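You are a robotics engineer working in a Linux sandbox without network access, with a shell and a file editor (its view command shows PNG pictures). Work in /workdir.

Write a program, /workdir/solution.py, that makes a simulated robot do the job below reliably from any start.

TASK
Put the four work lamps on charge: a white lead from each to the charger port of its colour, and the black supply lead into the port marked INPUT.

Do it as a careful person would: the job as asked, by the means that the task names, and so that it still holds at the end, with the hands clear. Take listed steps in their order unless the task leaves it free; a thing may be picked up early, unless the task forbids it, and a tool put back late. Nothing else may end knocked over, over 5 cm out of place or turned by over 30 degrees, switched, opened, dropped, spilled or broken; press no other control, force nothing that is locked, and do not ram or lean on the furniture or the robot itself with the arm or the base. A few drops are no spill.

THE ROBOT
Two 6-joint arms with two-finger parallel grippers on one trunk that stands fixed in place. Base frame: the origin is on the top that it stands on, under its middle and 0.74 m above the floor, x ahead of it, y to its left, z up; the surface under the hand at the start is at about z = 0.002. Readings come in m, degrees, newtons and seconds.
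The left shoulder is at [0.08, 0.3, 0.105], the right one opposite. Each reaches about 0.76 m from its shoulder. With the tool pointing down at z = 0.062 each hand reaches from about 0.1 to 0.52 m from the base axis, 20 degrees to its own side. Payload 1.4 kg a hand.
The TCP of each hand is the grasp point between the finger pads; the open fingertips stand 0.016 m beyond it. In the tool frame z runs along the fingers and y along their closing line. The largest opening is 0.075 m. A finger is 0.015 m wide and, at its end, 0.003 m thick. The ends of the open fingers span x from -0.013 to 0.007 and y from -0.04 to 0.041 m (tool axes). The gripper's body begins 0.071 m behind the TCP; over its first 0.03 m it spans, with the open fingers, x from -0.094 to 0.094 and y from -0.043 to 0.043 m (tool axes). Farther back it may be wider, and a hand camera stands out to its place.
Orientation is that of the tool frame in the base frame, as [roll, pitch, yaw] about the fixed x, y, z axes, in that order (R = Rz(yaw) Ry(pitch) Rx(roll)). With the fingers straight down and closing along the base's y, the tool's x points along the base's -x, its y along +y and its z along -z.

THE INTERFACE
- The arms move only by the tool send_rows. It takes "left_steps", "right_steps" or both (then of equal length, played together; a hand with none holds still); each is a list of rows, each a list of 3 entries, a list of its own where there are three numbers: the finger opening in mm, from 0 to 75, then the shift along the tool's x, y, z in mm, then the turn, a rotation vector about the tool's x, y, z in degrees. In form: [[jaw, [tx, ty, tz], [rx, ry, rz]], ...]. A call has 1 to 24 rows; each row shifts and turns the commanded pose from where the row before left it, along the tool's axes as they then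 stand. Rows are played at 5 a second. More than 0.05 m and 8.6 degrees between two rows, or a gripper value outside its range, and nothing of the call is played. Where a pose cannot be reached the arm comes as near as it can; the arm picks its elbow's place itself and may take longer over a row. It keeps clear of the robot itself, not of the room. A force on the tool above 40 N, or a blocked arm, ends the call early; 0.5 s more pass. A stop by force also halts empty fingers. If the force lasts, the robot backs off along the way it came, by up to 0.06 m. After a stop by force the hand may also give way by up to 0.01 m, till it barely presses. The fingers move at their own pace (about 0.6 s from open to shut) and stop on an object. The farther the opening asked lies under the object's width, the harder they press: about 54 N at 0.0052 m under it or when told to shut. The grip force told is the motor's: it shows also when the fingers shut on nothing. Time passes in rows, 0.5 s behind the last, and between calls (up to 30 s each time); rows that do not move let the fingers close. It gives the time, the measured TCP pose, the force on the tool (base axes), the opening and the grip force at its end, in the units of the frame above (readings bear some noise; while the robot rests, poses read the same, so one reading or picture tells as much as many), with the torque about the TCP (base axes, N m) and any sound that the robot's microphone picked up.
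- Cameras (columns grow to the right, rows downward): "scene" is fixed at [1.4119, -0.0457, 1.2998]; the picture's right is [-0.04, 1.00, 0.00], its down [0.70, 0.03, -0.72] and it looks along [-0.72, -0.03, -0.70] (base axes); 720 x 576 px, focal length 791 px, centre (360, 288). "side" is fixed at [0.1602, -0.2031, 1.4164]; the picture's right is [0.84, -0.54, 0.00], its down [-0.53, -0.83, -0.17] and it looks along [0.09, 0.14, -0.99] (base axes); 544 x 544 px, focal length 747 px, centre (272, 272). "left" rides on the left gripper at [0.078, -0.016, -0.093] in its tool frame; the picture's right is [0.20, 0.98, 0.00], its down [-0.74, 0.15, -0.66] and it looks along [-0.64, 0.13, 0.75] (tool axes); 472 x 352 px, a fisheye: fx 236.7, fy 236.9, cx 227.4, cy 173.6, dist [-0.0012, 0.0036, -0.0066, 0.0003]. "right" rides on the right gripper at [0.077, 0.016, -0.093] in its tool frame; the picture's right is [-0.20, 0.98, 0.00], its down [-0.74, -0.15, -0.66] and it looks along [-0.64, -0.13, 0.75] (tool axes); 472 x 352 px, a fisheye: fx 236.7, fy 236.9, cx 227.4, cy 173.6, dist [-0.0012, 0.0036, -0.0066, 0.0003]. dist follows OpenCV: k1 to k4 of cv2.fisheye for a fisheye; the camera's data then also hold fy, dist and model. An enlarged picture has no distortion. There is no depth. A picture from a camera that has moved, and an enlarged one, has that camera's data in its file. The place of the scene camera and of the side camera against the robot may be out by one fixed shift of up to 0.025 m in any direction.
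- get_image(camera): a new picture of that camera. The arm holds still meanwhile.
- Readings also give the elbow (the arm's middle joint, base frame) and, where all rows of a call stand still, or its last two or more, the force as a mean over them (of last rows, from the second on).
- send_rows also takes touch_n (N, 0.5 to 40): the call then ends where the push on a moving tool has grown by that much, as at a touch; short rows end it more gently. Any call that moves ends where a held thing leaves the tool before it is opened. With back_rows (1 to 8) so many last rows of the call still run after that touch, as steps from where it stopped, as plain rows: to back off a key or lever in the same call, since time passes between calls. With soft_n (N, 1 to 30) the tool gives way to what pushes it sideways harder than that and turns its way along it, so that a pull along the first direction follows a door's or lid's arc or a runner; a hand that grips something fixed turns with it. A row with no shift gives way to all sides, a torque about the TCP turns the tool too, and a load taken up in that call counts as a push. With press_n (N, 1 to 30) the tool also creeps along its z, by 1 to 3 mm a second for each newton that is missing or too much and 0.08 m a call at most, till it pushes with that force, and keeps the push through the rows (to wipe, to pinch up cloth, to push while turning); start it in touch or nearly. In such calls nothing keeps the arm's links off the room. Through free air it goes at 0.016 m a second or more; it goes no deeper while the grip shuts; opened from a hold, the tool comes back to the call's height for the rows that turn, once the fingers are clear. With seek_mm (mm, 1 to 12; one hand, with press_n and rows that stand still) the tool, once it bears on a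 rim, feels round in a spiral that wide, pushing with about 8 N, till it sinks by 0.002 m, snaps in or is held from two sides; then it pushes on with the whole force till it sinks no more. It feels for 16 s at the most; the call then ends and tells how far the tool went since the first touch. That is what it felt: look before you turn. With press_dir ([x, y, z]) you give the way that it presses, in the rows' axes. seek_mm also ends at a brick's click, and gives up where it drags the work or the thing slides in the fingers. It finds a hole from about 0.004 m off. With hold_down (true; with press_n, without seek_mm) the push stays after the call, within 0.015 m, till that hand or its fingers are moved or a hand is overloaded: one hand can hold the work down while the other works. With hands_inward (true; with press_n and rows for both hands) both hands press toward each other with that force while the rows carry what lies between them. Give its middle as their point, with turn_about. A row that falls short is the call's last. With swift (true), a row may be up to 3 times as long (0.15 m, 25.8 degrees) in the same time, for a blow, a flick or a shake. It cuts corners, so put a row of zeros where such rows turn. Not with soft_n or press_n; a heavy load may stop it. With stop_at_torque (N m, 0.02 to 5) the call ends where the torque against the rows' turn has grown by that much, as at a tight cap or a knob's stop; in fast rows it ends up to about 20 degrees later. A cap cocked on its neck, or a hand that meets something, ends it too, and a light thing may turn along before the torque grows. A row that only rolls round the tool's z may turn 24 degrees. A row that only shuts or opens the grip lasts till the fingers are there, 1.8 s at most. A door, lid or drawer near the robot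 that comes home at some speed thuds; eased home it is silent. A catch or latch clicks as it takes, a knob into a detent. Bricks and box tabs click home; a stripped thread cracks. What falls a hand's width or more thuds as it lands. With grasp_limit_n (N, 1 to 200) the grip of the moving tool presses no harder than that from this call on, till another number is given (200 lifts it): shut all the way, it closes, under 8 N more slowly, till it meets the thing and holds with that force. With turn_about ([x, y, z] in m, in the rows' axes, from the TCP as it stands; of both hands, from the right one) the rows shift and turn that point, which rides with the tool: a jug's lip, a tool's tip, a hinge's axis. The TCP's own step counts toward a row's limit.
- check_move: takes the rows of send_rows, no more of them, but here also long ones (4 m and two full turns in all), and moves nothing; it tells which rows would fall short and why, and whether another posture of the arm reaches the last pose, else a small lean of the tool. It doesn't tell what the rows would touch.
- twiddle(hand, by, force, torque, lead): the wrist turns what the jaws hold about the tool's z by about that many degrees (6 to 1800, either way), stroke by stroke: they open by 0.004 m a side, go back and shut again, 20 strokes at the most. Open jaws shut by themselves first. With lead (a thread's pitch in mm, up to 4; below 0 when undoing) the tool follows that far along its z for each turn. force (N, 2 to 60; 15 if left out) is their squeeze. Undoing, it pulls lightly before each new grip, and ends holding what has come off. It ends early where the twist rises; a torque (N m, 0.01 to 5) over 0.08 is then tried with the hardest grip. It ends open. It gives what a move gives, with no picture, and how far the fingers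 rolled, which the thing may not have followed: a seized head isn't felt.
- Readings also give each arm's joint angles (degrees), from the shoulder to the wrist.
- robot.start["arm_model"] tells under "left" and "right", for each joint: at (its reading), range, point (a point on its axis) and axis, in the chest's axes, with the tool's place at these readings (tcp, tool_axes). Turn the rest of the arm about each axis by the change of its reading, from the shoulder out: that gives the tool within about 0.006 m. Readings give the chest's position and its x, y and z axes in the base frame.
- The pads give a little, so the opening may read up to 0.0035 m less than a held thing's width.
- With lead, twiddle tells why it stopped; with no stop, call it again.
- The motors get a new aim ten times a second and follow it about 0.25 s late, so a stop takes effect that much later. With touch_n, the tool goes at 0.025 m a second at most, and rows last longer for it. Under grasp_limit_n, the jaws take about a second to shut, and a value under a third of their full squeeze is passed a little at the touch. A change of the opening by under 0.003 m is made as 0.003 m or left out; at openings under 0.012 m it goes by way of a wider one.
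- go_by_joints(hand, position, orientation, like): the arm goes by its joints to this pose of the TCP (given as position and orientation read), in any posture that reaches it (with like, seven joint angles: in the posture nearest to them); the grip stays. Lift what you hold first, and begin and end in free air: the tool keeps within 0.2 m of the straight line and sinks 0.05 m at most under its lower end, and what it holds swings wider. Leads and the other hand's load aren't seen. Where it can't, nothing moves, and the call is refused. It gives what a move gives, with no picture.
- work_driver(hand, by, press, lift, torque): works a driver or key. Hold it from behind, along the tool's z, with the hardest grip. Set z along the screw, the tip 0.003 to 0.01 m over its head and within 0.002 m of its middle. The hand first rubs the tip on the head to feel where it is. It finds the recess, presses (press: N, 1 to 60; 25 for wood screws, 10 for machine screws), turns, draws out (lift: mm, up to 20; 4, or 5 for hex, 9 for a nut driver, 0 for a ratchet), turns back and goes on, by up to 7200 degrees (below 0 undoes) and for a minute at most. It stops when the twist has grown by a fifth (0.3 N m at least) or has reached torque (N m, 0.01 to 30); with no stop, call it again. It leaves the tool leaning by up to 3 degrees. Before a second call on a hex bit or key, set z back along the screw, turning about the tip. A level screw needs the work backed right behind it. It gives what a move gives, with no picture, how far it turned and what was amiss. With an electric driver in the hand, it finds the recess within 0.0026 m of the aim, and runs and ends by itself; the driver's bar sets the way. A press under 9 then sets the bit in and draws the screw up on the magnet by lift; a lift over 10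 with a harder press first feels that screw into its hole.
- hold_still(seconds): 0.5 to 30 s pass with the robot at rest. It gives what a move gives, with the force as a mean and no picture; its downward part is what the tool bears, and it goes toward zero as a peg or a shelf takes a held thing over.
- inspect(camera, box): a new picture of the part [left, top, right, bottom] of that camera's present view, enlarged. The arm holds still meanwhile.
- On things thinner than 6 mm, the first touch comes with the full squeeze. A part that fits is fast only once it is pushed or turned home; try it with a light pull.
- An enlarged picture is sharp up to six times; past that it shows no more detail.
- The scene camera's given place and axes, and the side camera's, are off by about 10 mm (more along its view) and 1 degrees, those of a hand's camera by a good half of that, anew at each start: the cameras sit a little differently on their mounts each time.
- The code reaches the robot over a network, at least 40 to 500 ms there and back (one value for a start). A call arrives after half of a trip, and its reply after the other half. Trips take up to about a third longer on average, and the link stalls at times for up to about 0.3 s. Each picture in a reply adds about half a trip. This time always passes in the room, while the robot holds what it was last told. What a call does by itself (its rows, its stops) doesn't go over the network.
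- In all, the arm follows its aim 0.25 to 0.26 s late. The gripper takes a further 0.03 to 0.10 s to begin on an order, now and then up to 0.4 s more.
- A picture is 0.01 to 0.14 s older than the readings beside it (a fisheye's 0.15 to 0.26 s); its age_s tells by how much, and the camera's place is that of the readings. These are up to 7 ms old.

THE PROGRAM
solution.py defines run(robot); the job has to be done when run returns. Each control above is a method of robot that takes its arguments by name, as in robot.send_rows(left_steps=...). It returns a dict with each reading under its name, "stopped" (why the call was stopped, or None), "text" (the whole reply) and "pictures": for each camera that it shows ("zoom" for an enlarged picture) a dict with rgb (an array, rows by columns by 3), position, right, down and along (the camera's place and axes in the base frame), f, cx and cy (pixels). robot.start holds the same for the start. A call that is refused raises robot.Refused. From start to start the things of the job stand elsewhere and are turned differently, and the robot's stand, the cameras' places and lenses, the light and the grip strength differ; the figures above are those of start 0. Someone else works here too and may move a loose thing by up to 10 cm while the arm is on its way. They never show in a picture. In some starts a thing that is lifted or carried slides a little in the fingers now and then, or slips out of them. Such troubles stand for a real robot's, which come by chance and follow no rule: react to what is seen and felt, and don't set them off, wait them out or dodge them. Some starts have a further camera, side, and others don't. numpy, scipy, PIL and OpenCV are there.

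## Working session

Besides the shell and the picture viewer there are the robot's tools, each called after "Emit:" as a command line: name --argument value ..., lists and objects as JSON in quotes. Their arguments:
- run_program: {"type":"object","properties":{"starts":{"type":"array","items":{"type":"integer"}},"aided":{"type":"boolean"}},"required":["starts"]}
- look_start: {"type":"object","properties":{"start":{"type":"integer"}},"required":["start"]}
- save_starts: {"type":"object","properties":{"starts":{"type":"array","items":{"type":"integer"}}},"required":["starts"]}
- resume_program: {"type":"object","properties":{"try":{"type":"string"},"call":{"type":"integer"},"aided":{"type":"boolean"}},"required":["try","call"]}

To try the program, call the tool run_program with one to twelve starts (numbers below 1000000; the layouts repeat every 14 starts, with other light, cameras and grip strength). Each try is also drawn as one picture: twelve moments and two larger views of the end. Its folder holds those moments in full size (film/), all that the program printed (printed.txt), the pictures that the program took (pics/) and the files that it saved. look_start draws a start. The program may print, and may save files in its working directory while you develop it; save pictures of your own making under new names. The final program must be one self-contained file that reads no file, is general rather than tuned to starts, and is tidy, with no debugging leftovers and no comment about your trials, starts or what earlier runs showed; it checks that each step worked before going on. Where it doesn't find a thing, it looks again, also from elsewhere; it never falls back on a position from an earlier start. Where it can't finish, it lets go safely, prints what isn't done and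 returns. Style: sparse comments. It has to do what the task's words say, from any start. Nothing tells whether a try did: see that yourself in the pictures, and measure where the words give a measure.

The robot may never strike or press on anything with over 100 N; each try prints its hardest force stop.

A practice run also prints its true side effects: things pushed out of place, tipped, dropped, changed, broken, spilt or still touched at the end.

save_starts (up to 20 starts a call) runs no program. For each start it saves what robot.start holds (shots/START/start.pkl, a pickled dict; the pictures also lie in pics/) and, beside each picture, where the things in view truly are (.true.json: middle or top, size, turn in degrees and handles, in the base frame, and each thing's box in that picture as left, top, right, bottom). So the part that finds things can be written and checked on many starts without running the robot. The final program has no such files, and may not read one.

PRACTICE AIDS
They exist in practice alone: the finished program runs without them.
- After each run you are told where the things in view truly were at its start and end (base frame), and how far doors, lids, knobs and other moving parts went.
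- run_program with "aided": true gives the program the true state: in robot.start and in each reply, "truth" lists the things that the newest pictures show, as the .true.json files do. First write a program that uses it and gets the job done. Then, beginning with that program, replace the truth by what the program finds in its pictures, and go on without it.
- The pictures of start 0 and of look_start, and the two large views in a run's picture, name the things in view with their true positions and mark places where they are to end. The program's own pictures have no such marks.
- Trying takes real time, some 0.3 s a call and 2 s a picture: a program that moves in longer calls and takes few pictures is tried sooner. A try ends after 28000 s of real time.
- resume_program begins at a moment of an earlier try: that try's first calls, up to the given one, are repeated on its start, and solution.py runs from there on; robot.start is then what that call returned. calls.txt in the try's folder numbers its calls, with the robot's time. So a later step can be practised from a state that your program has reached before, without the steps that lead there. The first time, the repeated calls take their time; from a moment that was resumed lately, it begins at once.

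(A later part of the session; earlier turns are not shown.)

```bash
cd /workdir && cat src/p9.py
```

```text
# ---------------------------------------------------------------- the job

TWISTS = [(-0.33, 0, 0), (0, 0, 0), (0.33, 0, 0), (0, 0, 0)]
ROCKS = [(0, 0, 0.04), (0, 0, -0.04), (0, 0.04, 0), (0, -0.04, 0), (0.04, 0, 0), (-0.04, 0, 0), (0, 0, 0)]
HOME_DEPTH, SEATED_DEPTH, FIRM_DEPTH = 8.7, 7.6, 2.8
BEHIND = shift(7.2 * MM, 0, TIP_Z - 12 * MM) @ frame(rotv(EY * -0.06)) @ shift(28 * MM) @ HELD


class Job(Table):
    def __init__(self, robot):
        super().__init__(robot)
        self.refused, self.held, self.grasp = robot.Refused, None, None
        self.trouble, self.doubtful = None, []

    # ---- lamps: each has to stand against a rail, within a lead's length of its port

    def slot(self, lamp):
        """Where a lamp belongs: the lamps on a rail stand in the order of their ports."""
        side = self.side_of(lamp.pose)
        sign, (front, inner) = 1 if side == "left" else -1, self.rails[side]
        row = [other for other in self.lamps.values() if self.side_of(other.pose) == side]
        row.sort(key=lambda other: sign * self.charger.colours.index(other.colour))
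        return np.array([front + 0.035, inner + sign * (0.042 + 0.1 * row.index(lamp))])

    def in_row(self, lamp):
        dx, dy = lamp.pose[:2, 3] - self.slot(lamp)
        outward = dy if self.side_of(lamp.pose) == "left" else -dy
        return -0.015 < dx < 0.05 and -0.04 < outward < 0.03 and abs(heading(lamp.pose)) < 0.6

    def still_backed(self, lamp):
        return (lamp.backed is not None and dist(lamp.pose[:2, 3], lamp.backed[:2, 3]) < 0.014
                and abs(heading(lamp.pose) - heading(lamp.backed)) < 0.12)

    def settle(self, lamp):
        for _ in range(5):
            arm = self.visit(lamp)
            if self.still_backed(lamp) or (self.socket(lamp).plug and self.in_row(lamp)):
                return
            if self.in_row(lamp):
                self.square(arm, lamp)
            elif not self.clear(self.slot(lamp)):
                self.carry(arm, lamp)
        raise Stuck(f"the {lamp.colour} lamp would not stand against its rail")

    def square(self, arm, lamp):
        """Pushes a lamp back against its rail with the two open fingers."""
        x, y = apply(lamp.pose, (35 * MM, 0, 0))[:2]
        stop = self.slot(lamp)[0] + 0.035
        start = x + 0.022 + 0.032 * abs(np.sin(heading(lamp.pose)))

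        def at(x, z=0.033):
            return down_at(x, y, z) @ frame(rotv(EY * 0.14))

        arm.jaw = 56
        arm.travel(at(start))
        arm.move(at(stop - 0.014), step=0.006, free=False)
        log("pushed", arm.pose[:3, 3] / MM, arm.force)  #D
        arm.move(at(stop + 0.025), at(stop + 0.03, SAFE_Z), step=0.02, free=False)
        lamp.pose = shift(stop - 0.035, y, TOP_Z)
        self.visit(lamp)
        if abs(lamp.pose[0, 3] + 0.035 - stop) < 0.012 and abs(heading(lamp.pose)) < 0.15:
            lamp.backed = lamp.pose

    def clear(self, slot):
        """Takes plugs out of a lamp's place; tells whether there were any."""
        inside = [plug for plug in self.loose() if (np.abs(plug.place - slot - (0.01, 0)) < (0.065, 0.056)).all()]
        for plug in sorted(inside, key=lambda plug: -abs(plug.place[1] - self.charger.pose[1, 3])):
            self.shove(plug, plug.place + (0.11, 0))
        return bool(inside)

    def free_grip(self, arm, lamp):
        """How far off its middle a lamp has to be gripped for the arm to stay clear of the robot's body."""
        for play, aside in itertools.product((5 * MM, 0), (0, 0.013, -0.013, 0.024)):
            grip = self.lamp_grip(arm, lamp.pose, aside)
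            poses = [grip @ shift(x * play, y * play, play) for x, y in ((1, 0), (0, 1), (-1, 0), (0, -1))]
            if arm.allows([arm.joints(pose)[0] for pose in poses]):
                return aside
        raise Stuck(f"the {lamp.colour} lamp is out of reach")

    def carry(self, arm, lamp):
        goal = self.slot(lamp) + (0.012, 0)
        for other in self.lamps.values():
            dx, dy = goal - other.pose[:2, 3]
            if other is not lamp and abs(dx) < 0.08 and abs(dy) < 0.1:
                if abs(dy) < 0.07:
                    raise Stuck(f"the {other.colour} lamp is in the way")
                goal[1] += np.sign(dy) * (0.1 - abs(dy))
        aside = self.free_grip(arm, lamp)
        arm.jaw = 75
        arm.travel(shift(z=0.04) @ self.lamp_grip(arm, lamp.pose, aside))
        for attempt in range(4):
            self.sight(arm, lamp, trim=True)
            grip = self.lamp_grip(arm, lamp.pose, aside)
            log("over lamp", aside, S6(offset(grip, arm.pose)))  #D
            if attempt and abs(offset(grip, arm.pose)[4]) < 1.2 * MM:
                break
            arm.move(shift(z=0.023) @ grip, step=0.01)
        arm.move(grip, step=0.006, free=False)
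        self.sight(arm, lamp)
        hold = inv(arm.pose) @ lamp.pose
        log("astride", S6(offset(self.lamp_grip(arm, lamp.pose, aside), arm.pose)), hold[:3, 3] / MM, arm.force)  #D
        if hold[2, 3] > 6 * MM:
            raise Stuck("the fingers did not get round the lamp")
        arm.grip(0)
        if not 0.062 < arm.gap < 0.074:
            raise Stuck("the lamp is not in the fingers")
        self.held, self.grasp, lamp.backed = lamp, hold, None
        target = shift(*goal, TOP_Z) @ inv(hold)
        arm.move(shift(z=0.068) @ arm.pose, shift(z=0.068) @ target, step=0.02, free=False)
        lamp.pose = arm.pose @ hold
        self.sight(arm, lamp)
        log("carried", P3(lamp.pose), S6(offset(hold, inv(arm.pose) @ lamp.pose)), arm.force, arm.gap)  #D
        target = shift(*goal, TOP_Z) @ inv(lamp.pose) @ arm.pose
        arm.move(shift(z=0.04) @ target, step=0.01)
        arm.move(shift(z=0.008) @ target, shift(z=-0.003) @ target, step=0.008, free=False)
        lamp.pose = shift(*goal, TOP_Z)
        arm.grip(75)
        self.held = None
        arm.move(shift(z=0.04) @ arm.pose, step=0.01, free=False)

    # ---- taking plugs

    @staticmethod
    def plug_grip(plug, height=0.0):
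        lying = level(plug.pose, plug.pose[2, 3] + height)
        return lying @ inv(usual_hold(plug.kind))

    def any_grip(self, arm, plug, height=0.0):
        """A grip that the arm reaches: upright if it can, else leaning or from the other side."""
        grip = self.plug_grip(plug, height)
        for pose in (grip, grip @ frame(yawed(np.pi), (6 * MM, 0, 0))):
            pose = arm.leant(pose)
            if pose is not None:
                return pose
        raise Stuck("a plug lies out of reach")

    def pick(self, arm, plug):
        """Lifts a plug off the table."""
        self.refind(arm, plug)
        width = SHAPES[plug.kind].width
        arm.jaw = width / MM + 11
        arm.travel(self.any_grip(arm, plug, 0.02))
        for attempt in range(4):
            view = arm.look(patch(plug.pose, (-40, 18), (-17, 17)))
            for solid in self.solids():
                view.hide(solid)
            pose, share = max((fit_plug(view, plug.pose @ shift(y=dy * MM), plug.kind, 2.0) for dy in (0, -4, 4)),
                              key=lambda fit: fit[1])
            log("hover", S6(offset(np.eye(4), inv(arm.pose) @ pose @ HELD)), pose[2, 3] / MM, share)  #D
            if share < 0.5:
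                if attempt:
                    raise Stuck("a plug cannot be made out")
                break
            plug.pose = pose
            if abs(offset(self.any_grip(arm, plug), arm.pose)[4]) < 2.5 * MM:
                break
            arm.move(self.any_grip(arm, plug, 0.016), step=0.01)
        arm.move(self.any_grip(arm, plug, 0.006), self.any_grip(arm, plug, -0.005), step=0.008, free=False)
        arm.grip(0)
        log("gap", arm.gap / MM, arm.force)  #D
        if arm.gap < 0.0055:
            raise Stuck("the fingers missed a plug")
        self.held, self.grasp = plug, inv(self.any_grip(arm, plug)) @ level(plug.pose, plug.pose[2, 3])
        arm.move(shift(z=0.012) @ arm.pose, self.any_grip(arm, plug, 0.055), step=0.012, free=False)

    def hold_of(self, arm, guess):
        """Measures how the plug sits in the fingers; None unless it sits well enough to be pushed in."""
        kind = self.held.kind
        if arm.gap < 0.004:
            raise Stuck("a plug slipped out")
        view = arm.look(patch(arm.pose @ guess, (-20, 18), (-14, 14)))
        hold, share = fit_held(view, arm.mount, kind, guess, 0.003)
        off = offset(usual_hold(kind), hold)
        log("hold", kind, S6(off), share, arm.gap / MM)  #D
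        good = (share > 0.6 and abs(arm.gap + 1.5 * MM - SHAPES[kind].width) < 1.5 * MM
                and abs(off[3]) < 6 * MM and -2.8 * MM < off[5] < 5 * MM and abs(off[1]) < 0.14)
        return hold if good else None

    def lay(self, arm, taker, near, lane=(0, 0)):
        """Puts the held plug on a bare spot near a place, off a lane of y, where the taker can pick it up well."""
        plug = self.held
        low, high = self.rails["right"][1] - 0.2, self.rails["left"][1] + 0.2
        places = np.stack(np.meshgrid(np.arange(0.29, 0.385, 0.01), np.arange(low, high, 0.01)), -1).reshape(-1, 2)
        places = places[(places[:, 1] <= lane[0]) | (places[:, 1] >= lane[1])]
        for user in {arm, taker}:
            places = places[dist(places, user.points[0, :2]) < 0.415]
        near = places[np.argmin(dist(places, near))]
        places = places[dist(places, near) < 0.06]
        arm.travel(down_at(near[0] + 0.035, near[1], 0.1))
        view = arm.look(patch(shift(*near), (-90, 70), (-90, 90)))
        cost = 3 * clutter(view, places) + 2 * dist(places, near)
        place = places[np.argmin(cost)]
        log("lay", near / MM, place / MM, cost.min())  #D
        middle = shift(*place, TABLE_Z + SHAPES[plug.kind].height / 2)
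        for turn in sorted(np.linspace(-np.pi, np.pi, 21), key=abs):
            plug.pose = middle @ frame(yawed(np.pi + turn)) @ shift(GRIP_BACK)
            pose = plug.pose @ inv(self.grasp)
            if arm.reaches(pose, 0.004):
                break
        arm.travel(shift(z=0.015) @ pose)
        arm.move(pose, step=0.008, free=False)
        arm.grip(SHAPES[plug.kind].width / MM + 11)
        self.held = None
        arm.rise()

    def nearest_arm(self, plug):
        return min(self.arms.values(), key=lambda arm: dist(arm.points[0, :2], plug.place))

    def shove(self, plug, near, lane=(0, 0)):
        """Moves a plug out of the way."""
        arm = self.use(self.nearest_arm(plug).side)
        self.pick(arm, plug)
        self.lay(arm, arm, near, lane)

    def fetch(self, arm, plug):
        """Gets a plug well into this arm's fingers, by way of the other arm or a second grip if need be."""
        for _ in range(4):
            taker = self.use((arm if arm.reaches(self.plug_grip(plug)) else self.nearest_arm(plug)).side)
            self.pick(taker, plug)
            upright = np.abs(offset(usual_hold(plug.kind), self.grasp)[:3]).max() < 0.1
            hold = self.hold_of(arm, self.grasp) if taker is arm and upright else None
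            if hold is not None:
                return hold
            self.lay(taker, arm, plug.place)
        raise Stuck("a plug could not be gripped well")

    # ---- plugging in

    def tip(self, arm, port, hold):
        """Looks at the port; gives the held tip's depth in it and its miss sideways and upward, in mm."""
        self.sight(arm, port.holder, port.y or 0)
        off = offset(port.pose, arm.pose @ hold @ shift(SHAPES[port.kind].reach))
        log("tip", S6(off), "F", arm.force, "site", port.holder.pose[:3, 3] / MM, np.degrees(logr(port.holder.pose[:3, :3])), lv=2)  #D
        return off[3:] / MM

    def line_up(self, arm, port, hold, bias):
        """Brings the tip just in front of the hole; gives the hold as it is there."""
        for depth in (-14, -6):
            self.tip(arm, port, hold)
            arm.move(port.plug_at(depth, *bias) @ inv(hold), step=0.006)
            if depth == -14:
                hold = self.hold_of(arm, hold)
                if hold is None:
                    raise Stuck("a plug shifted in the fingers")
        for _ in range(5):
            tip = self.tip(arm, port, hold)
            if tip[0] > -3.5 and dist(tip[1:], bias) < 0.75:
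                break
            arm.move(port.plug_at(-2, *bias) @ inv(hold), step=0.006)
        log("lined up", tip)  #D
        return hold

    def insert(self, arm, port, hold):
        arm.travel(down_at(port.pose[0, 3] + 0.05, port.pose[1, 3], SAFE_Z))
        self.sight(arm, port.holder, port.y or 0, trim=True)
        if port.y is None and not self.still_backed(port.holder):
            raise Stuck("the lamp has been moved")
        arm.move(shift(z=0.02) @ port.plug_at(-26) @ inv(hold), port.plug_at(-24) @ inv(hold))
        for bias in ((0, 0), (0, 0.8), (0, -0.8)):
            hold = self.line_up(arm, port, hold, bias)
            arm.move(port.plug_at(7, *bias) @ inv(hold), step=0.004, free=False)
            if self.press(arm, port, hold):
                return self.let_go(arm, port)
            arm.move(port.plug_at(-22) @ inv(hold), step=0.008, free=False)
        raise Stuck("a plug did not find its hole")

    def press(self, arm, port, hold):
        """Pushes ever harder, twisting or rocking a tight plug, until it is home; tells whether it went in at all."""
        wiggles = itertools.cycle(ROCKS if port.kind == "flat" else TWISTS)
        force, tight, settled, snapped = 5 if self.held else 8, False, 0, False
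        tip = self.tip(arm, port, hold)
        for _ in range(24):
            turn = np.array(next(wiggles) if tight and not settled else (0, 0, 0), float)
            pivot = port.plug_at(tip[0] + 1, *(tip[1:] if tip[0] > 1.2 else (0, 0))) @ shift(7 * MM)
            plug = pivot @ frame(rotv(turn)) @ shift(-7 * MM)
            push = force
            while not arm.bear(plug @ inv(hold), push * port.pose[:3, 0], plug[:3, 3]):
                push, tight = push - 1.5, True
            force = force if turn.any() else push
            snapped |= "snap" in arm.heard
            before, tip = tip[0], self.tip(arm, port, hold)
            log("push", "%.0f" % push, turn, tip, arm.force)  #D
            if force >= 11 and tip[0] < 1.2:
                break
            if snapped or tip[0] > HOME_DEPTH:
                settled += 1
                if not turn.any() and (snapped and tip[0] > HOME_DEPTH or settled > 2):
                    break
            if tip[0] - before < (0.5 if tight else 1.6):
                force = min(force + 3, push + 4.5, 32)
                tight |= force > (14 if port.kind != "flat" else 17 if self.held else 23)
                if tight and not settled and port.kind == "flat" and self.held and tip[0] > FIRM_DEPTH + 0.7:
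                    break
        arm.relax()
        arm.adrift = True
        return snapped or tip[0] > 2

    def let_go(self, arm, port):
        port.plug, self.held = self.held, None
        port.plug.pose = port.plug_at(HOME_DEPTH)
        arm.grip(SHAPES[port.kind].width / MM + 8)
        arm.move(shift(z=0.025) @ arm.pose, step=0.008, free=False)

    def depth_in(self, arm, port):
        """How deep a plug sits in the port, in mm, or None if there is none."""
        arm.jaw = 70
        yaw = np.clip(wrap(heading(port.pose) - np.pi), -1.0, 1.0)
        for back, aside in ((0.045, 0), (0.06, 0.015), (0.035, -0.015)):
            arm.travel(down_at(*apply(port.pose, (-back, aside, 0))[:2], SAFE_Z, yaw))
            self.sight(arm, port.holder, port.y or 0, trim=True)
            view = arm.look(patch(port.pose, (-48, 12), (-22, 22)))
            depth, share = fit_seated(view, port.pose, port.kind)
            log("seated", port.name, depth, share)  #D
            if share > 0.5 and (depth > SEATED_DEPTH or aside):
                return depth
        return None

    def descend(self, arm, port, depth, hold):
        for height in (28, 21, 0):
            self.sight(arm, port.holder, port.y or 0)
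            arm.move(port.plug_at(depth, 0, height) @ inv(hold), step=0.006, free=height > 0)

    def push_again(self, arm, port, depth):
        arm.jaw = SHAPES[port.kind].width / MM + 10
        self.descend(arm, port, depth, usual_hold(port.kind))
        arm.grip(0)
        self.sight(arm, port.holder, port.y or 0)
        self.held, self.grasp, port.plug = port.plug, inv(arm.pose) @ port.plug_at(depth), None
        self.press(arm, port, self.grasp)
        self.let_go(arm, port)

    def push_from_behind(self, arm, port, depth):
        """A gripped flat plug can jam; pushed by its back, with the fingers astride the cord, it does not."""
        arm.jaw = 16
        self.descend(arm, port, depth - 4, BEHIND)
        arm.grip(8)
        self.sight(arm, port.holder, port.y)
        arm.move(port.plug_at(depth - 0.5) @ inv(BEHIND), step=0.006, free=False)
        self.press(arm, port, BEHIND)
        arm.move(shift(0.005) @ arm.pose, step=0.008, free=False)
        arm.grip(14)

    def check(self, port):
        """Looks whether a plug is home, and pushes it again if it is not; tells whether it was."""
        arm = self.visit(port.holder) if port.y is None else self.use(self.arm_for(port).side)
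        depth = self.depth_in(arm, port)
        if depth is None:
            port.plug.pose, port.plug = level(port.plug_at(-40), TABLE_Z + 5 * MM), None
            return False
        if depth < SEATED_DEPTH:
            push = self.push_from_behind if port.kind == "flat" and depth > FIRM_DEPTH else self.push_again
            push(arm, port, depth)
        return depth >= SEATED_DEPTH

    def plug_for(self, port):
        """The lamps get the leads in the order in which both lie along the table."""
        plugs = [plug for plug in self.loose() if plug.kind == port.kind]
        if port.lamp:
            plugs = [plug for plug in plugs if plug is self.socket(port.lamp).plug.mate]
        elif port.kind == "round":
            taken = [p for p in self.ports if p.lamp and p.plug]
            plugs = ([p.plug.mate for p in taken if p.lamp is port.holder]
                     or [plug for plug in plugs if plug.mate and all(p.plug is not plug.mate for p in taken)])
            plugs.sort(key=lambda plug: plug.place[1])
            empty = [p for p in self.ports if p.kind == "round" and not p.plug]
            if len(plugs) == len(empty):
                return plugs[sorted(empty, key=lambda p: p.pose[1, 3]).index(port)]
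        return min(plugs, key=lambda plug: dist(plug.place, port.pose[:2, 3]), default=None)

    def lane(self, port):
        """The range of y over which the cord will lie once the port is filled."""
        ends = [port.pose[1, 3], (self.socket(port.lamp) if port.lamp else port).pose[1, 3]]
        return min(ends) - 0.034, max(ends) + 0.034

    def in_the_way(self, port):
        """Plugs that would end under this port's cord, where the fingers would catch it with them."""
        low, high = self.lane(port)
        own = self.plug_for(port)
        return [plug for plug in self.loose() if plug is not own and low < plug.place[1] < high]

    def arm_for(self, port, plug=None):
        if port.y is None:
            return self.arms[self.side_of(port.holder.pose)]
        tool = level(port.pose, port.pose[2, 3]) @ inv(usual_hold(port.kind))
        able = [arm for arm in self.arms.values() if arm.reaches(shift(0.02) @ tool, 0.025)]
        if not able:
            raise Stuck("the port is out of reach")
        return min(able, key=lambda arm: dist(arm.points[0], tool[:3, 3])
                   + (plug is not None and not arm.reaches(self.plug_grip(plug))))

    def serve(self, port):
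        log("SERVE", port.name)  #D
        if port.kind != "black":
            self.settle(port.lamp or port.holder)
        plug = self.plug_for(port)
        if plug is None:
            self.stale = True
            raise Stuck("its plug was not found")
        for other in self.in_the_way(port) if port.failures < 3 else []:
            low, high = self.lane(port)
            toward = other.mate.place[1] if other.mate not in (plug, None) else self.charger.pose[1, 3]
            y = high + 0.025 if toward > (low + high) / 2 else low - 0.025
            self.shove(other, (0.3, y), (low - 0.012, high + 0.012))
        arm = self.arm_for(port, plug)
        self.insert(arm, port, self.fetch(arm, plug))
        self.confirm(port)

    def confirm(self, port):
        for _ in range(4):
            if self.check(port):
                return
            if not port.plug:
                break
        raise Stuck("a plug is not home")

    # ---- the whole

    def put_down(self):
        arm, held = self.busy, self.held
        arm.relax()
        if isinstance(held, Plug):
            held.pose = level(arm.pose @ self.grasp, TABLE_Z + 5 * MM)
            if arm.gap > 0.004:
                if arm.pose[0, 3] < self.charger.pose[0, 3] + 0.06 and 0.025 < arm.pose[2, 3] < 0.06:
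                    arm.move(shift(0.022) @ arm.pose, step=0.008, free=False)
                self.lay(arm, arm, arm.pose[:2, 3] + (0.03, 0))
        elif held:
            held.pose = level(arm.pose @ self.grasp, TOP_Z)
            if arm.gap > 0.05:
                arm.move(shift(z=-0.003) @ held.pose @ inv(self.grasp), step=0.008, free=False)
        self.withdraw()

    def withdraw(self):
        self.held = None
        self.busy.grip(min(75, self.busy.gap / MM + 10))
        self.busy.rise()

    def attempt(self, step, *args):
        """Tells whether a step came through; if not, the hand is left empty and in free air."""
        for tries, task in enumerate((lambda: step(*args), self.put_down, self.put_down, self.withdraw)):
            try:
                task()
                return tries == 0
            except (Stuck, self.refused) as trouble:
                log("TROUBLE", step.__name__, trouble, "/".join(f.name for f in traceback.extract_tb(trouble.__traceback__)[2:]))  #D
                self.trouble = trouble
        return False

    def survey(self):
        for side in self.arms:
            self.use(side).calibrate()
        self.find_the_charger()
        self.find_the_lamps()
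        self.ports = [Port("INPUT", "black", self.charger, 0)]
        middle = self.charger.pose[1, 3]
        for lamp in sorted(self.lamps.values(), key=lambda l: (l.pose[1, 3] > middle, abs(self.slot(l)[1] - middle))):
            y = LABELS[self.charger.colours.index(lamp.colour)]
            self.ports += [Port(f"{lamp.colour} lamp", "round", lamp),
                           Port(f"{lamp.colour} port", "flat", self.charger, y, lamp)]

    def fill(self):
        """Serves the ports, first those whose cords will cover no loose plug."""
        while True:
            ready = [port for port in self.ports if not port.plug and port.failures < 6
                     and (port.lamp is None or self.socket(port.lamp).plug)]
            if not ready:
                return
            self.attempt(self.loose)
            port = min(ready, key=lambda port: (port.failures > 2, bool(self.in_the_way(port))))
            port.failures += not self.attempt(self.serve, port)

    def work(self):
        self.survey()
        middle = self.charger.pose[1, 3]
        for lamp in sorted(self.lamps.values(), key=lambda l: (not self.in_row(l), -abs(self.slot(l)[1] - middle))):
            self.attempt(self.settle, lamp)
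        for _ in range(3):
            self.fill()
            filled = sorted((port for port in self.ports if port.plug), key=lambda port: -port.pose[1, 3])
            self.doubtful = [port for port in filled if not self.attempt(self.confirm, port)]
            if not self.doubtful:
                break


def run(robot):
    robot = Tape(robot)  #D
    job = Job(robot)
    job.attempt(job.work)
    job.attempt(job.busy.travel, job.busy.park)
    undone = [port.name for port in job.ports if not port.plug or port in job.doubtful]
    log("END", undone)  #D
    if undone or not job.ports:
        print(f"Not plugged in: {', '.join(undone) or 'anything'} (last trouble: {job.trouble})")
```

```bash
cd /workdir && cat src/p4.py src/p6.py
```

```text
# ---------------------------------------------------------------- plugs
# A plug's frame lies in the middle of its shoulder, x out of the tip, z up.

def ring(x, r, n=24):
    a = np.arange(n) * 2 * np.pi / n
    return np.c_[np.full(n, x), r * np.cos(a), r * np.sin(a)]


def slab(x, w, h):
    return np.array([(x, a * w, b * h) for a in (-1, 1) for b in (-1, 1)], float)


def rounded_box(x0, x1, w, h, r):
    turns = [unit(d) for d in itertools.product((0, 0.5, 1), repeat=3) if max(d) == 1]
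    return np.array([(x, a * (w - r), b * (h - r)) + r * d * (s, a, b) for x, s in ((x0 + r, -1), (x1 - r, 1))
                     for a in (-1, 1) for b in (-1, 1) for d in turns])


def arc(x, r, a0, a1, n):
    a = np.radians(np.linspace(a0, a1, n))
    return np.c_[np.full(n, x * MM), r * MM * np.sin(a), r * MM * np.cos(a), np.zeros(n), np.cos(a), -np.sin(a)]


class Shape:
    def __init__(self, width, height, reach, body, tip, creases):
        self.width, self.height, self.reach = width * MM, height * MM, reach * MM
        self.body, self.tip, self.creases = np.vstack(body) * MM, np.vstack(tip) * MM, np.vstack(creases)


FLAT = Shape(16, 9.4, 9, [rounded_box(-28, 0, 8, 4.7, 2.1)], [slab(0, 6, 2.25), slab(6.95, 6, 2.25), slab(9, 5.4, 0.9)],
             [line((0, -5.5, 2.25), (0, 5.5, 2.25), 12), *(line((9, -5, z), (9, 5, z), 12) for z in (-0.9, 0.9)),
              *(line((0.5, y, 2.25), (6.7, y, 2.25), 8) for y in (-6, 6)),
              *(line((7, 6 * side, 2.25), (9, 5.4 * side, 0.9), 3) for side in (-1, 1))])
ROUND = Shape(10.3, 10.3, 9.05, [ring(-27.7, 4.3), ring(-25.85, 5.16), ring(-0.64, 5.16), ring(0, 4.56)],
              [ring(0, 2.73), ring(7.42, 2.73), ring(9.05, 1.62)],
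              [arc(0, 2.73, -65, 65, 9), arc(9.05, 1.62, -70, 70, 7), arc(0, 4.56, -70, 70, 11),
               arc(-0.64, 5.16, -70, 70, 11)])
RELIEF = np.vstack([ring(-28, 3.4), ring(-37, 2.4), ring(-48, 2.4)]) * MM
SHAPES = {"flat": FLAT, "round": ROUND, "black": ROUND}
LIKELY = 0.6


def outline(view, M, points, spacing):
    """Edge samples round a convex part's silhouette, normals outward, and the silhouette itself."""
    uv = view.project(apply(M, points)).astype(np.float32)
    hull = cv2.convexHull(uv, returnPoints=False)[:, 0]
    a, b = points[hull], points[np.roll(hull, -1)]
    run = np.r_[0, np.cumsum(dist(uv[hull], uv[np.roll(hull, -1)]))]
    s = np.arange(spacing / 2, run[-1], spacing)
    k = np.searchsorted(run, s) - 1
    t = ((s - run[k]) / (run[k + 1] - run[k]))[:, None]
    return np.hstack([a[k] + t * (b[k] - a[k]), unit(b[k] - a[k])]), uv[hull]


def plug_parts(view, M, kind, back=-1.0):
    """The plug's visible edges ahead of x = back."""
    shape = SHAPES[kind]
    px = view.f / M[2, 3] * MM
    body, body_hull = outline(view, M, shape.body, max(2.0, 0.8 * px))
    tip, tip_hull = outline(view, M, shape.tip, max(2.0, 0.8 * px))
    body = body[(body[:, 0] > back) & ((body[:, 0] > -26 * MM) | (np.abs(body[:, 1]) > 3.5 * MM))]
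    body = body[~within(tip_hull, view.project(apply(M, body[:, :3])), 0.3 * px)]
    tip = tip[tip[:, 0] > 0.6 * MM]
    if inv(M)[0, 3] > 0.02 and px > 4:
        tip = shape.creases if kind == "flat" else np.vstack([tip, shape.creases])
    else:
        tip = tip[~within(body_hull, view.project(apply(M, tip[:, :3])))]
    return [(view, body, differs), (view, tip, differs)]


def lying(view, guess, loose=1.0):
    """A prior for a plug on the table."""
    return lambda M: offset(guess, view.pose @ M) / [0.02, 0.02 * loose, 0.3, 0.005, 0.005, 0.002 * loose]


def spread(*limits_and_counts):
    axes = [np.linspace(-limit, limit, n) for limit, n in limits_and_counts]
    return [g.ravel() for g in np.meshgrid(*axes)]


def all_edges(parts):
    return np.vstack([edges for _, edges, _ in parts])


def fit_plug(view, guess, kind, loose=1.0):
    """The pose of a lying plug near the guess and the share of its outline that was found."""
    M = inv(view.pose) @ guess
    px = view.f / np.linalg.norm(M[:3, 3]) * MM
    n = 2 * int(np.clip(1.6 * px, 3, 7)) + 1
    along, front, rear = spread((7 * MM, 2 * n + 1), (3 * MM, n), (3 * MM, n))
    moves = np.c_[0 * along, 0 * along, (front - rear) / 0.028, along, front, 0 * along]
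    M = vote(view, M, all_edges(plug_parts(view, M, kind)), moves)[0]
    reaches = np.clip(np.round(np.array([0.9, 0.7, 0.5]) * px), 2, 8)
    M, error = fit_edges(M, lambda M: plug_parts(view, M, kind), reaches, lying(view, guess, loose), 0.3)
    return view.pose @ M, (error < max(0.5, 0.25 * px)).sum() / max(len(error), 30)


def likeness(view, plug, kind):
    """From 0 to about 1: body, strain relief and cord stand out alike, and all round them is table."""
    shape, M, sign = SHAPES[kind], inv(view.pose) @ plug, -1 if kind == "black" else 1
    x, y = np.meshgrid(np.arange(-62.0, 35), np.arange(-22.0, 23))
    P = apply(M, np.stack([x, y, 0 * x], -1) * MM)
    uv, seen, px = view.project(P), view.sees(P), view.f / np.linalg.norm(M[:3, 3]) * MM
    if seen[(x > -44) & (x < 14) & (np.abs(y) < 11)].mean() < 0.95:
        return 0.0
    colour = np.log(view.sample(uv) + 12)
    tone = sign * colour.mean(-1)
    hull, tip = (outline(view, M, points, 9.0)[1] for points in (shape.body, shape.tip))
    out = ~within(hull, uv, 1.2 * px) & ~within(tip, uv, 1.5 * px) & seen
    body = within(hull, uv, -1.2 * px) & ~within(tip, uv, px) & seen
    flanks = [out & (x > -28) & (x < 0) & (side * y > 0) for side in (-1, 1)]
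    close, far = within(hull, uv, 4.5 * px), np.abs(y) > 11
    if body.sum() < 100 or min((flank & part).sum() for flank in flanks for part in (close, far)) < 20:
        return 0.0
    ground = np.percentile(tone[(flanks[0] | flanks[1]) & close], 35)
    contrast = np.median(tone[body]) - ground
    left, right = (np.median(colour[flank & far], 0) for flank in flanks)
    crevice = contrast > 1.3 or np.abs(left - right).max() > 0.45 or max(np.ptp(left), np.ptp(right)) > 0.3
    if contrast < 0.2 or (crevice and kind == "black"):
        return 0.0
    on = np.clip((tone - ground) / contrast * 2.5 - 0.4, 0, 1)
    thin = np.clip((tone - ndimage.grey_opening(tone, (9, 9))) / contrast * 2.5 - 0.4, 0, 1) * seen

    def share(patch):
        return on[patch].mean() if patch.sum() > 8 else 0.3

    def cord(beyond):
        fan = (beyond > 3) & (beyond < 22) & (np.abs(y) < 4 + 0.7 * beyond)
        return (thin * fan).max(0)[fan.any(0)].mean()

    relief = share(out & (x < -29) & (x > -36) & (np.abs(y) <= 1))
    neck = min(share(out & (x < -31) & (x > -42) & (side * y >= 4) & (side * y <= 8)) for side in (-1, 1))
    nose = share(out & (x > 1) & (x < 14) & (np.abs(y) <= shape.width / MM / 2 + 1))
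    stray = sum(share(flank & close) for flank in flanks) + neck + nose + 1.5 * cord(x - 10)
    return max(0.0, 0.55 * share(body) + 0.1 * relief + 0.35 * cord(-35 - x) - 0.25 * stray)


def middle_of(plug):
    return apply(plug, (-14 * MM, 0, 0))


class Plug:
    """A loose plug; mate is the one at the other end of its lead."""

    def __init__(self, kind, pose, merit=0.0):
        self.kind, self.pose, self.merit, self.mate = kind, pose, merit, None

    @property
    def place(self):
        return middle_of(self.pose)[:2]


def plug_guesses(view, x, y, kinds):
    top = Map(view, x, y, 8 * MM, 1.25 * MM)
    for kind in kinds:
        half, sign = SHAPES[kind].width / MM / 2, -1 if kind == "black" else 1

        def score(box):
            quarters = [box(0, dx, dy * (half - 2.3), 10, 3) for dx in (-7, 7) for dy in (-1, 1)]
            inner = np.min([value for value, _ in quarters], 0)
            sides = np.sort([box(0, dx, dy * (half + 6), 10, 3)[0] for dx in (-7, 7) for dy in (-1, 1)], 0)[2]
            ends = [np.minimum(box(0, dx, -5.5, 5, 3)[0], box(0, dx, 5.5, 5, 3)[0]) for dx in (-23, 23)]
            ends.append(np.minimum(box(0, -32, 0, 9, 7)[0], box(0, 32, 0, 9, 7)[0]))
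            clear = (np.min([share for _, share in quarters], 0) > 0.9) & (box(1, 0, 0, 24, 6)[0] < 0.36)
            return np.where(clear, inner - np.max([sides, *ends], 0) - 0.06, 0).astype(np.float32)

        peaks = top.sweep([sign * top.tone, top.vivid], np.radians(np.arange(0, 180, 10)), score, 0.01)
        for (_, middle), turn in itertools.product(peaks[:16], (0, np.pi)):
            yield kind, level(middle, TABLE_Z + SHAPES[kind].height / 2) @ frame(yawed(turn)) @ shift(14 * MM)


def examine(view, guess, kind):
    """The plug of this kind that fits best near the guess; a merit over LIKELY means that it is one."""
    pose, share = fit_plug(view, guess, kind)
    return Plug(kind, pose, (share + likeness(view, pose, kind)) / 2)


def find_plugs(view, x, y, kinds=tuple(SHAPES)):
    """Plugs lying in this part of the table, best first."""
    found, kept = [], []
    for kind, guess in plug_guesses(view, x, y, kinds):
        if likeness(view, guess, kind) > 0.1:
            along = max((-11, -6, 0, 6, 11), key=lambda d: likeness(view, guess @ shift(d * MM), kind))
            found += [examine(view, guess @ shift(d * MM), kind) for d in {0, along}]
    # The top of a flat plug can pass for a round one, but not the other way round.
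    for plug in sorted(found, key=lambda p: -p.merit - 0.12 * (p.kind == "flat")):
        if plug.merit > LIKELY and all(dist(plug.place, other.place) > 0.014 for other in kept):
            kept.append(plug)
    return kept


def fit_seated(view, port, kind):
    """How deep in mm a plug sits in a port, by the part of it that shows, and the share of its edges found."""
    shape = SHAPES[kind]
    view.hide(block(port, (0, 40), (-60, 60), (-26, 26.5)))
    home = inv(view.pose) @ port

    def parts(M):
        return plug_parts(view, M, kind)[:1]

    def prior(M):
        return offset(home, M) / [0.02, 0.02, 0.02, 0.01, 0.0006, 0.0003]

    along, aside = spread((6 * MM, 31), (2 * MM, 9))
    M = home @ shift(-3 * MM)
    M = vote(view, M, all_edges(parts(M)), np.c_[0 * along, 0 * along, 0 * along, along, aside, 0 * along])[0]
    M, error = fit_edges(M, parts, (5, 4, 3), prior, 0.3)
    return (offset(home, M)[3] + shape.reach) / MM, (error < 1.2).sum() / max(len(error), 30)


HELD = frame(np.diag([1.0, -1.0, -1.0]))
GRIP_BACK = 17 * MM


def usual_hold(kind):
    """Where a plug sits in the tool frame when it was pinched with the fingertips on the table."""
    return shift(GRIP_BACK, 0, TIP_Z - SHAPES[kind].height / 2) @ HELD


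def fit_held(view, mount, kind, guess, play):
    """The pose of a held plug in the tool frame, and the share of its edges that was found."""
    eye = inv(mount)

    def parts(M):
        return plug_parts(view, M, kind, max(-12 * MM, 11 * MM - (mount @ M)[0, 3]))

    def prior(M):
        return offset(guess, mount @ M) / [0.01, 0.04, 0.012, 0.006, 0.0003, play]

    along, down, pitch = spread((9 * MM, 91), (4 * MM, 5), (0.16, 5))
    M = eye @ guess
    M = vote(view, M, all_edges(parts(M)), np.c_[0 * along, pitch, 0 * along, along, 0 * along, down])[0]
    M, error = fit_edges(M, parts, (8, 5, 3, 3), prior, 0.3)
    return mount @ M, (error < 1.2).mean()


# ---------------------------------------------------------------- cords, rails and free table

STEPS = np.array(sorted(((a, b) for a in range(-2, 3) for b in range(-2, 3) if math.gcd(a, b) == 1),
                        key=lambda step: np.arctan2(step[1], step[0])))


def cord_gaps(view, plugs):
    """For each round and flat plug: how many mm of white cord are missing on the best smooth way between them."""
    tails = np.array([apply(plug.pose, (-38 * MM, 0, 0))[:2] for plug in plugs])
    loops = np.array([apply(plug.pose, (-0.14, 0, 0))[:2] for plug in plugs])
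    low, high = np.minimum(loops - 0.09, tails - 0.03).min(0), np.maximum(loops + 0.09, tails + 0.03).max(0)
    top = Map(view, (low[0], high[0]), (low[1], high[1]), TABLE_Z + 2 * MM, MM)
    tone, seen = np.log(top.rgb.min(2) + 12), ndimage.binary_erosion(top.seen, iterations=4)[::2, ::2]
    nodes = np.arange(len(STEPS) * seen.size).reshape(len(STEPS), *seen.shape)
    i, j = np.indices(seen.shape)
    starts, ends, costs = [], [], []
    for k, step in enumerate(STEPS):
        along = unit(step)
        across = along[::-1] * [-1, 1]

        def stripe(side):
            spots = [(2 * np.stack([j, i], -1) + (side * across + d * along)[::-1]) for d in (-3, -1, 1, 3)]
            return np.mean([view.sample(spot, tone) for spot in spots], 0)

        middle = np.maximum(stripe(-0.5), stripe(0.5))
        white = sum(np.clip((middle - stripe(side)) / 0.3, 0, 1) for side in (-5, 5)) / 2
        missing = np.where(seen, 1.02 - white ** 2, 0.4) * 2 * np.linalg.norm(step)
        ok = (i >= 2) & (j >= 2) & (i < seen.shape[0] - 2) & (j < seen.shape[1] - 2)
        for turn in (-1, 0, 1):
            starts.append(nodes[(k + turn) % len(STEPS)][ok])
            ends.append(nodes[k, i[ok] + step[0], j[ok] + step[1]])
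            costs.append(missing[ok] + 0.7 * abs(turn))
    graph = sparse.csr_matrix((np.concatenate(costs), (np.concatenate(starts), np.concatenate(ends))),
                              shape=(nodes.size, nodes.size))

    def gate(plug, tail, sign):
        a, b = np.round((tail - low) / (2 * MM)).astype(int)
        return nodes[unit(STEPS) @ (sign * plug.pose[:2, 0]) > 0.85, a - 1:a + 2, b - 1:b + 2].ravel()

    gaps = {}
    for start, tail in zip(plugs, tails):
        if start.kind == "round":
            reached = csgraph.dijkstra(graph, indices=gate(start, tail, -1), min_only=True, limit=150)
            gaps.update({(start, end): reached[gate(end, far, 1)].min()
                         for end, far in zip(plugs, tails) if end.kind == "flat"})
    return gaps


RAIL_Z = 35 * MM


def find_rail(view, x, y):
    """A wooden rail that runs along y: the x of its front and the y of its two ends as far as it shows, or None."""
    top = Map(view, x, y, RAIL_Z, MM)
    red, green, blue = np.moveaxis(np.log(cv2.blur(top.rgb, (3, 3)) + 5), -1, 0)
    wood = top.seen & (red - blue > 0.28) & (red - blue < 1.1) & (red - green > 0.08) & (green - blue > 0.1)
    wood = cv2.morphologyEx(wood.astype(np.uint8), cv2.MORPH_CLOSE, np.ones((3, 13), np.uint8))
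    parts, count = ndimage.label(ndimage.binary_opening(wood, np.ones((8, 40))))
    bars = []
    for part in range(1, count + 1):
        points = top.points[parts == part]
        length = np.ptp(points[:, 1])
        width = len(points) * MM ** 2 / length
        if length > 0.1 and 0.011 < width < 0.03:
            bars.append((length, points[:, 0].mean() + width / 2, points[:, 1].min(), points[:, 1].max()))
    return max(bars)[1:] if bars else None


def clutter(view, places):
    """For each place, the share of a plug's room there that is not bare table."""
    low, high = places.min(0) - 0.04, places.max(0) + 0.04
    top = Map(view, (low[0], high[0]), (low[1], high[1]), TABLE_Z + 2 * MM, 1.5 * MM)
    taken = (np.abs(top.tone - ndimage.median_filter(top.tone, 23)) > 0.16) | (top.vivid > 0.35)
    share = cv2.blur(np.where(top.seen, taken, 0.3).astype(np.float32), (25, 39))
    return share[tuple(((places - low) / top.cell).astype(int).T)]


def cords_beside(view, plug):
    """For the plug's right and left side, from 0 to 1: how clearly a cord runs where the finger would pinch it."""
    shape, M, own = SHAPES[plug.kind], inv(view.pose) @ level(plug.pose, TABLE_Z + 2.5 * MM), inv(view.pose) @ plug.pose
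    hulls = [outline(view, own, points, 9.0)[1] for points in (shape.body, shape.tip, RELIEF)]
    tone = np.log(view.smooth.mean(2) + 12)
    side, gap, angle, way, bend, run = np.meshgrid((-1, 1), np.arange(1.5, 8), np.arange(-1.5, 1.55, 0.06), (-1, 1),
                                                   np.linspace(-0.03, 0.03, 11), np.arange(0, 44, 2.5), indexing="ij")
    course = np.exp(1j * (angle + bend * run))
    track = -19 + 1j * side * (shape.width / MM / 2 + gap) + 2.5 * way * (np.cumsum(course, -1) - course)
    tones, seen = [], []
    for aside in (0, -2.9, 2.9):
        spots = track + 1j * aside * course
        P = apply(M, np.stack([spots.real, spots.imag, 0 * run], -1) * MM)
        uv = view.project(P)
        tones.append(view.sample(uv, tone))
        seen.append(view.sees(P) & ~np.any([within(hull, uv, 1.0) for hull in hulls], 0))
    valid = seen[0] & np.where(run < 20, seen[1] | seen[2], seen[1] & seen[2])
    scores = []
    for sign in (-1, 1):
        step = np.minimum(*(np.where(seen[k], sign * (tones[0] - tones[k]), 9) for k in (1, 2)))
        cord = np.clip(step / 0.16 - 0.8, 0, 1) * valid
        scores.append((cord.sum(-1) / np.maximum(valid.sum(-1), 12)).max(-1).min(-1).max((1, 2)))
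    return np.max(scores, 0)
```

```bash
cd /workdir && cat src/p3.py src/p5.py
```

```text
# ---------------------------------------------------------------- fingers

TIP_Z = 16 * MM
FINGER_EDGES = [((5.85, 3.5, 11.94), (5.75, 7.34, -9.75), 16), ((5.73, 8.39, -13.43), (5.6, 15.54, -30.38), 20),
                ((5.67, 1.06, 15.8), (5.67, 1.74, 15.8), 2), ((-35.83, 1.21, -17.68), (-12.57, -0.25, 6.66), 16)]


def finger_edges(gap):
    """Outline of both fingers in the tool frame; the inner edges show only when well open."""
    out = []
    for side in (-1, 1):
        for a, b, n in FINGER_EDGES[:4 if gap > 0.04 else 3]:
            a, b = (np.array([x, side * (gap / MM / 2 + y), z]) for x, y, z in (a, b))
            out.append(line(a, b, n) * [1, 1, 1, side, side, side])
    return np.vstack(out)


def finger_covers(mount, gap):
    """What the fingers hide, as polygons on the camera's unit plane."""
    pieces = [[(6, 0, 16), (6, 3, 16), (-4, 0, 16), (6, 8, -12), (6, 0, -12), (-30, 0, -12)],
              [(6, 8, -11), (6, 0, -11), (-30, 0, -11), (6, 32, -68), (6, 0, -68), (-80, 0, -68), (-80, 32, -68)]]
    covers = []
    for side, piece in itertools.product((-1, 1), pieces):
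        P = apply(inv(mount), (np.array(piece) * MM + EY * gap / 2) * [1, side, 1])
        covers.append(cv2.convexHull((P[:, :2] / P[:, 2:]).astype(np.float32))[:, 0])
    return covers


def find_mount(shots, nominal):
    """The camera's pose in the tool frame, from pictures of the fingers at known openings."""
    for view, _ in shots:
        view.covers = []
    models = [(view, finger_edges(gap), brighter) for view, gap in shots]
    shades = [cv2.GaussianBlur(np.log(view.rgb.mean(2) + 10), (0, 0), 2.5) for view, _ in shots]
    span = np.arange(-120, 121, 3.0)
    grid = np.stack(np.meshgrid(span, span), -1).reshape(-1, 1, 2)
    start, tries = inv(nominal), []
    for depth in np.arange(-30, 31, 6) * MM:
        M, score = shift(z=depth) @ start, 0
        for (view, edges, _), shade in zip(models, shades):
            uv, n = view.trace(M, edges)
            step = view.sample(uv + 6 * n + grid, shade) - view.sample(uv - 6 * n + grid, shade)
            score = score + np.clip(step, -0.4, 0.4).sum(1)
        move = grid[score.argmax(), 0] / view.f * apply(M, (0, 0, 0.005))[2]
        tries.append((score.max(), shift(*move) @ M))

    def prior(M):
        return offset(nominal, inv(M)) / [0.012, 0.012, 0.012, 0.008, 0.008, 0.012]

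    fits = [fit_edges(M, lambda M: models, (16, 12, 8, 5, 3, 3), prior)
            for _, M in sorted(tries, key=lambda t: -t[0])[:3]]
    M, error = max(fits, key=lambda fit: (fit[1] < 0.7).sum())
    return inv(M), (error < 0.7).sum() / max(np.isfinite(error).sum(), 0.5 * len(error))


# ---------------------------------------------------------------- lamps and charger
# Their frames lie on top, x toward the side with the ports.

LABELS = (-64, -32, 32, 64)
HUES = {"red": 0, "yellow": 48, "green": 130, "blue": 222}
LAMP_PORT = frame(yawed(np.pi), (35 * MM, 0, -26.1 * MM))
CHARGER_PORT = frame(yawed(np.pi), (13.4 * MM, 0, -26 * MM))


def rectangle(x, y, length, width, n, cut=2.5):
    a, b = length / 2, width / 2
    ends = [((a, cut - b), (a, b - cut)), ((a - cut, b), (cut - a, b)),
            ((-a, b - cut), (-a, cut - b)), ((cut - a, -b), (a - cut, -b))]
    return np.vstack([line((x + q[0], y + q[1], 0), (x + p[0], y + p[1], 0), n) for p, q in ends])


def dot(x, y, r):
    a = np.arange(8) * np.pi / 4
    return np.c_[(x + r * np.cos(a)) * MM, (y + r * np.sin(a)) * MM, 0 * a, np.sin(a), -np.cos(a), 0 * a]


PANEL = rectangle(0, 0, 50.3, 70.3, 24)
LEDS = np.vstack([dot((i - 1.5) * 11.333, (j - 2.5) * 10.625, 1.6) for i in range(4) for j in range(6)])
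LABEL_EDGES = [rectangle(0, y, 19.8, 28, 16).reshape(2, 2, 16, 6)[:, k].reshape(-1, 6) for y in LABELS for k in (0, 1)]


def leaves_white(gradient):
    return -gradient.min(-1)


def enters_white(gradient):
    return gradient.max(-1)


def leaves_yellow(gradient):
    return gradient[..., 2] - gradient[..., :2].mean(-1)


def colour_at(view, M, points):
    """The name of the colour that a view shows at these points (mm) of a frame, or None."""
    P = apply(inv(view.pose) @ M, np.array(points) * MM)
    P = P[view.sees(P)]
    if len(P) < len(points) / 3:
        return None
    hsv = cv2.cvtColor(view.sample(view.project(P)[None]) / 255, cv2.COLOR_RGB2HSV)[0]
    votes = {name: hsv[np.abs(wrap(np.radians(hsv[:, 0] - hue))) < (0.42 if hue < 60 else 0.75), 1]
             for name, hue in HUES.items()}
    name = max(votes, key=lambda n: votes[n].sum())
    return name if (votes[name] > 0.25).sum() > 0.4 * len(P) else None


def upright(view, guess):
    """A loose prior that keeps a fitted top about level and at its height."""
    return lambda M: offset(guess, view.pose @ M) / [0.06, 0.06, 1, 0.1, 0.1, 0.008]


def reach_px(view, M, length):
    ends = view.project(apply(M, np.array([[0, 0, 0], [0, length, 0]])))
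    return float(np.clip(np.round(dist(*ends)), 3, 25))


def fit_lamp(view, guess):
    M = inv(view.pose) @ guess
    wide, prior = reach_px(view, M, 6 * MM), upright(view, guess)
    panel = [(view, PANEL, leaves_white)]
    M, error = fit_edges(M, lambda M: panel, (wide, wide, wide // 2 + 1, 3), prior)
    if len(error) < 55 or (error < 1.3).mean() < 0.7:
        return None
    if wide >= 9:
        M, error = fit_edges(M, lambda M: panel + [(view, LEDS, leaves_yellow)], (3, 2, 2), prior)
    M = view.pose @ M
    return M if (error < 1).mean() > 0.5 and abs(M[2, 3] - guess[2, 3]) < 0.02 and M[2, 2] > 0.985 else None


def find_lamps(view, x, y):
    """Lamps whose light panel shows in this part of the table, as (colour, pose)."""
    top = Map(view, x, y, TOP_Z, 1.5 * MM)

    def score(box):
        inner, share = box(0, 0, 0, 46, 66)
        value, sides = np.where(share > 0.55, 3.0, 0), 0
        for dx, dy, length, width in ((29, 0, 5, 60), (-29, 0, 5, 60), (0, 39, 40, 5), (0, -39, 40, 5)):
            rim, seen = box(0, dx, dy, length, width)
            value, sides = np.minimum(value, np.where(seen > 0.25, inner - rim, 3)), sides + (seen > 0.25)
        return np.where(sides >= 3, value + 0.2 * sides - 1.2, 0).astype(np.float32)

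    found = []
    rim = rectangle(0, 0, 60, 79, 8, 6)[:, :3] / MM
    for _, guess in top.sweep([np.log(top.rgb.min(2) + 25)], np.radians(np.arange(-48, 49, 4)), score, 0.04)[:6]:
        M = fit_lamp(view, guess)
        colour = None if M is None else colour_at(view, M, rim)
        if colour:
            found.append((colour, M))
    return found


def label_colours(view, M):
    spots = [(x, dy) for x in (-7, 0, 7) for dy in (-10, 0, 10) if x or dy]
    return [colour_at(view, M, [(x, y + dy, 0) for x, dy in spots]) for y in LABELS]


def label_rows(view, x, y, least):
    """Guesses for the charger's pose at which so many labels show."""
    top = Map(view, x, y, TOP_Z, 1.5 * MM)

    def score(box):
        value, count = 0, 0
        for y in LABELS:
            label, share = box(0, 0, y, 16, 24)
            beside = y + np.sign(y) * (18 if abs(y) > 40 else -18)
            ground = np.maximum(box(0, -14, y, 6, 24)[0], box(0, 0, beside, 16, 5)[0])
            value = value + (share > 0.5) * (np.minimum(label - ground, 0.6) - 0.12)
            count = count + (share > 0.5)
        return np.where(count >= least, value, 0).astype(np.float32)

    yield from (guess for _, guess in top.sweep([top.vivid], np.radians(np.arange(-16, 17, 2)), score, 0.02)[:4])


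def find_charger(view, guesses, colours=None):
    """The charger's pose by its row of labels, and their colours. Once these are known, two labels are enough."""
    best = 0.6, None, None
    for guess in guesses:
        M = inv(view.pose) @ guess
        wide = reach_px(view, M, 3.5 * MM)
        M, error = fit_edges(M, lambda M: [(view, edges, enters_white) for edges in LABEL_EDGES],
                             (wide, wide, wide // 2 + 1, 3, 2), upright(view, guess), 1.0)
        seen = label_colours(view, view.pose @ M)
        if colours:
            right = any(seen) and all(a == b for a, b in zip(seen, colours) if a)
        else:
            right = len(set(seen) - {None}) == 4
        share = (error < 1).sum() / max(len(error), 135)
        if right and share > best[0]:
            best = share, view.pose @ M, seen
        if best[0] > 0.85:
            break
    return best[1:]
```

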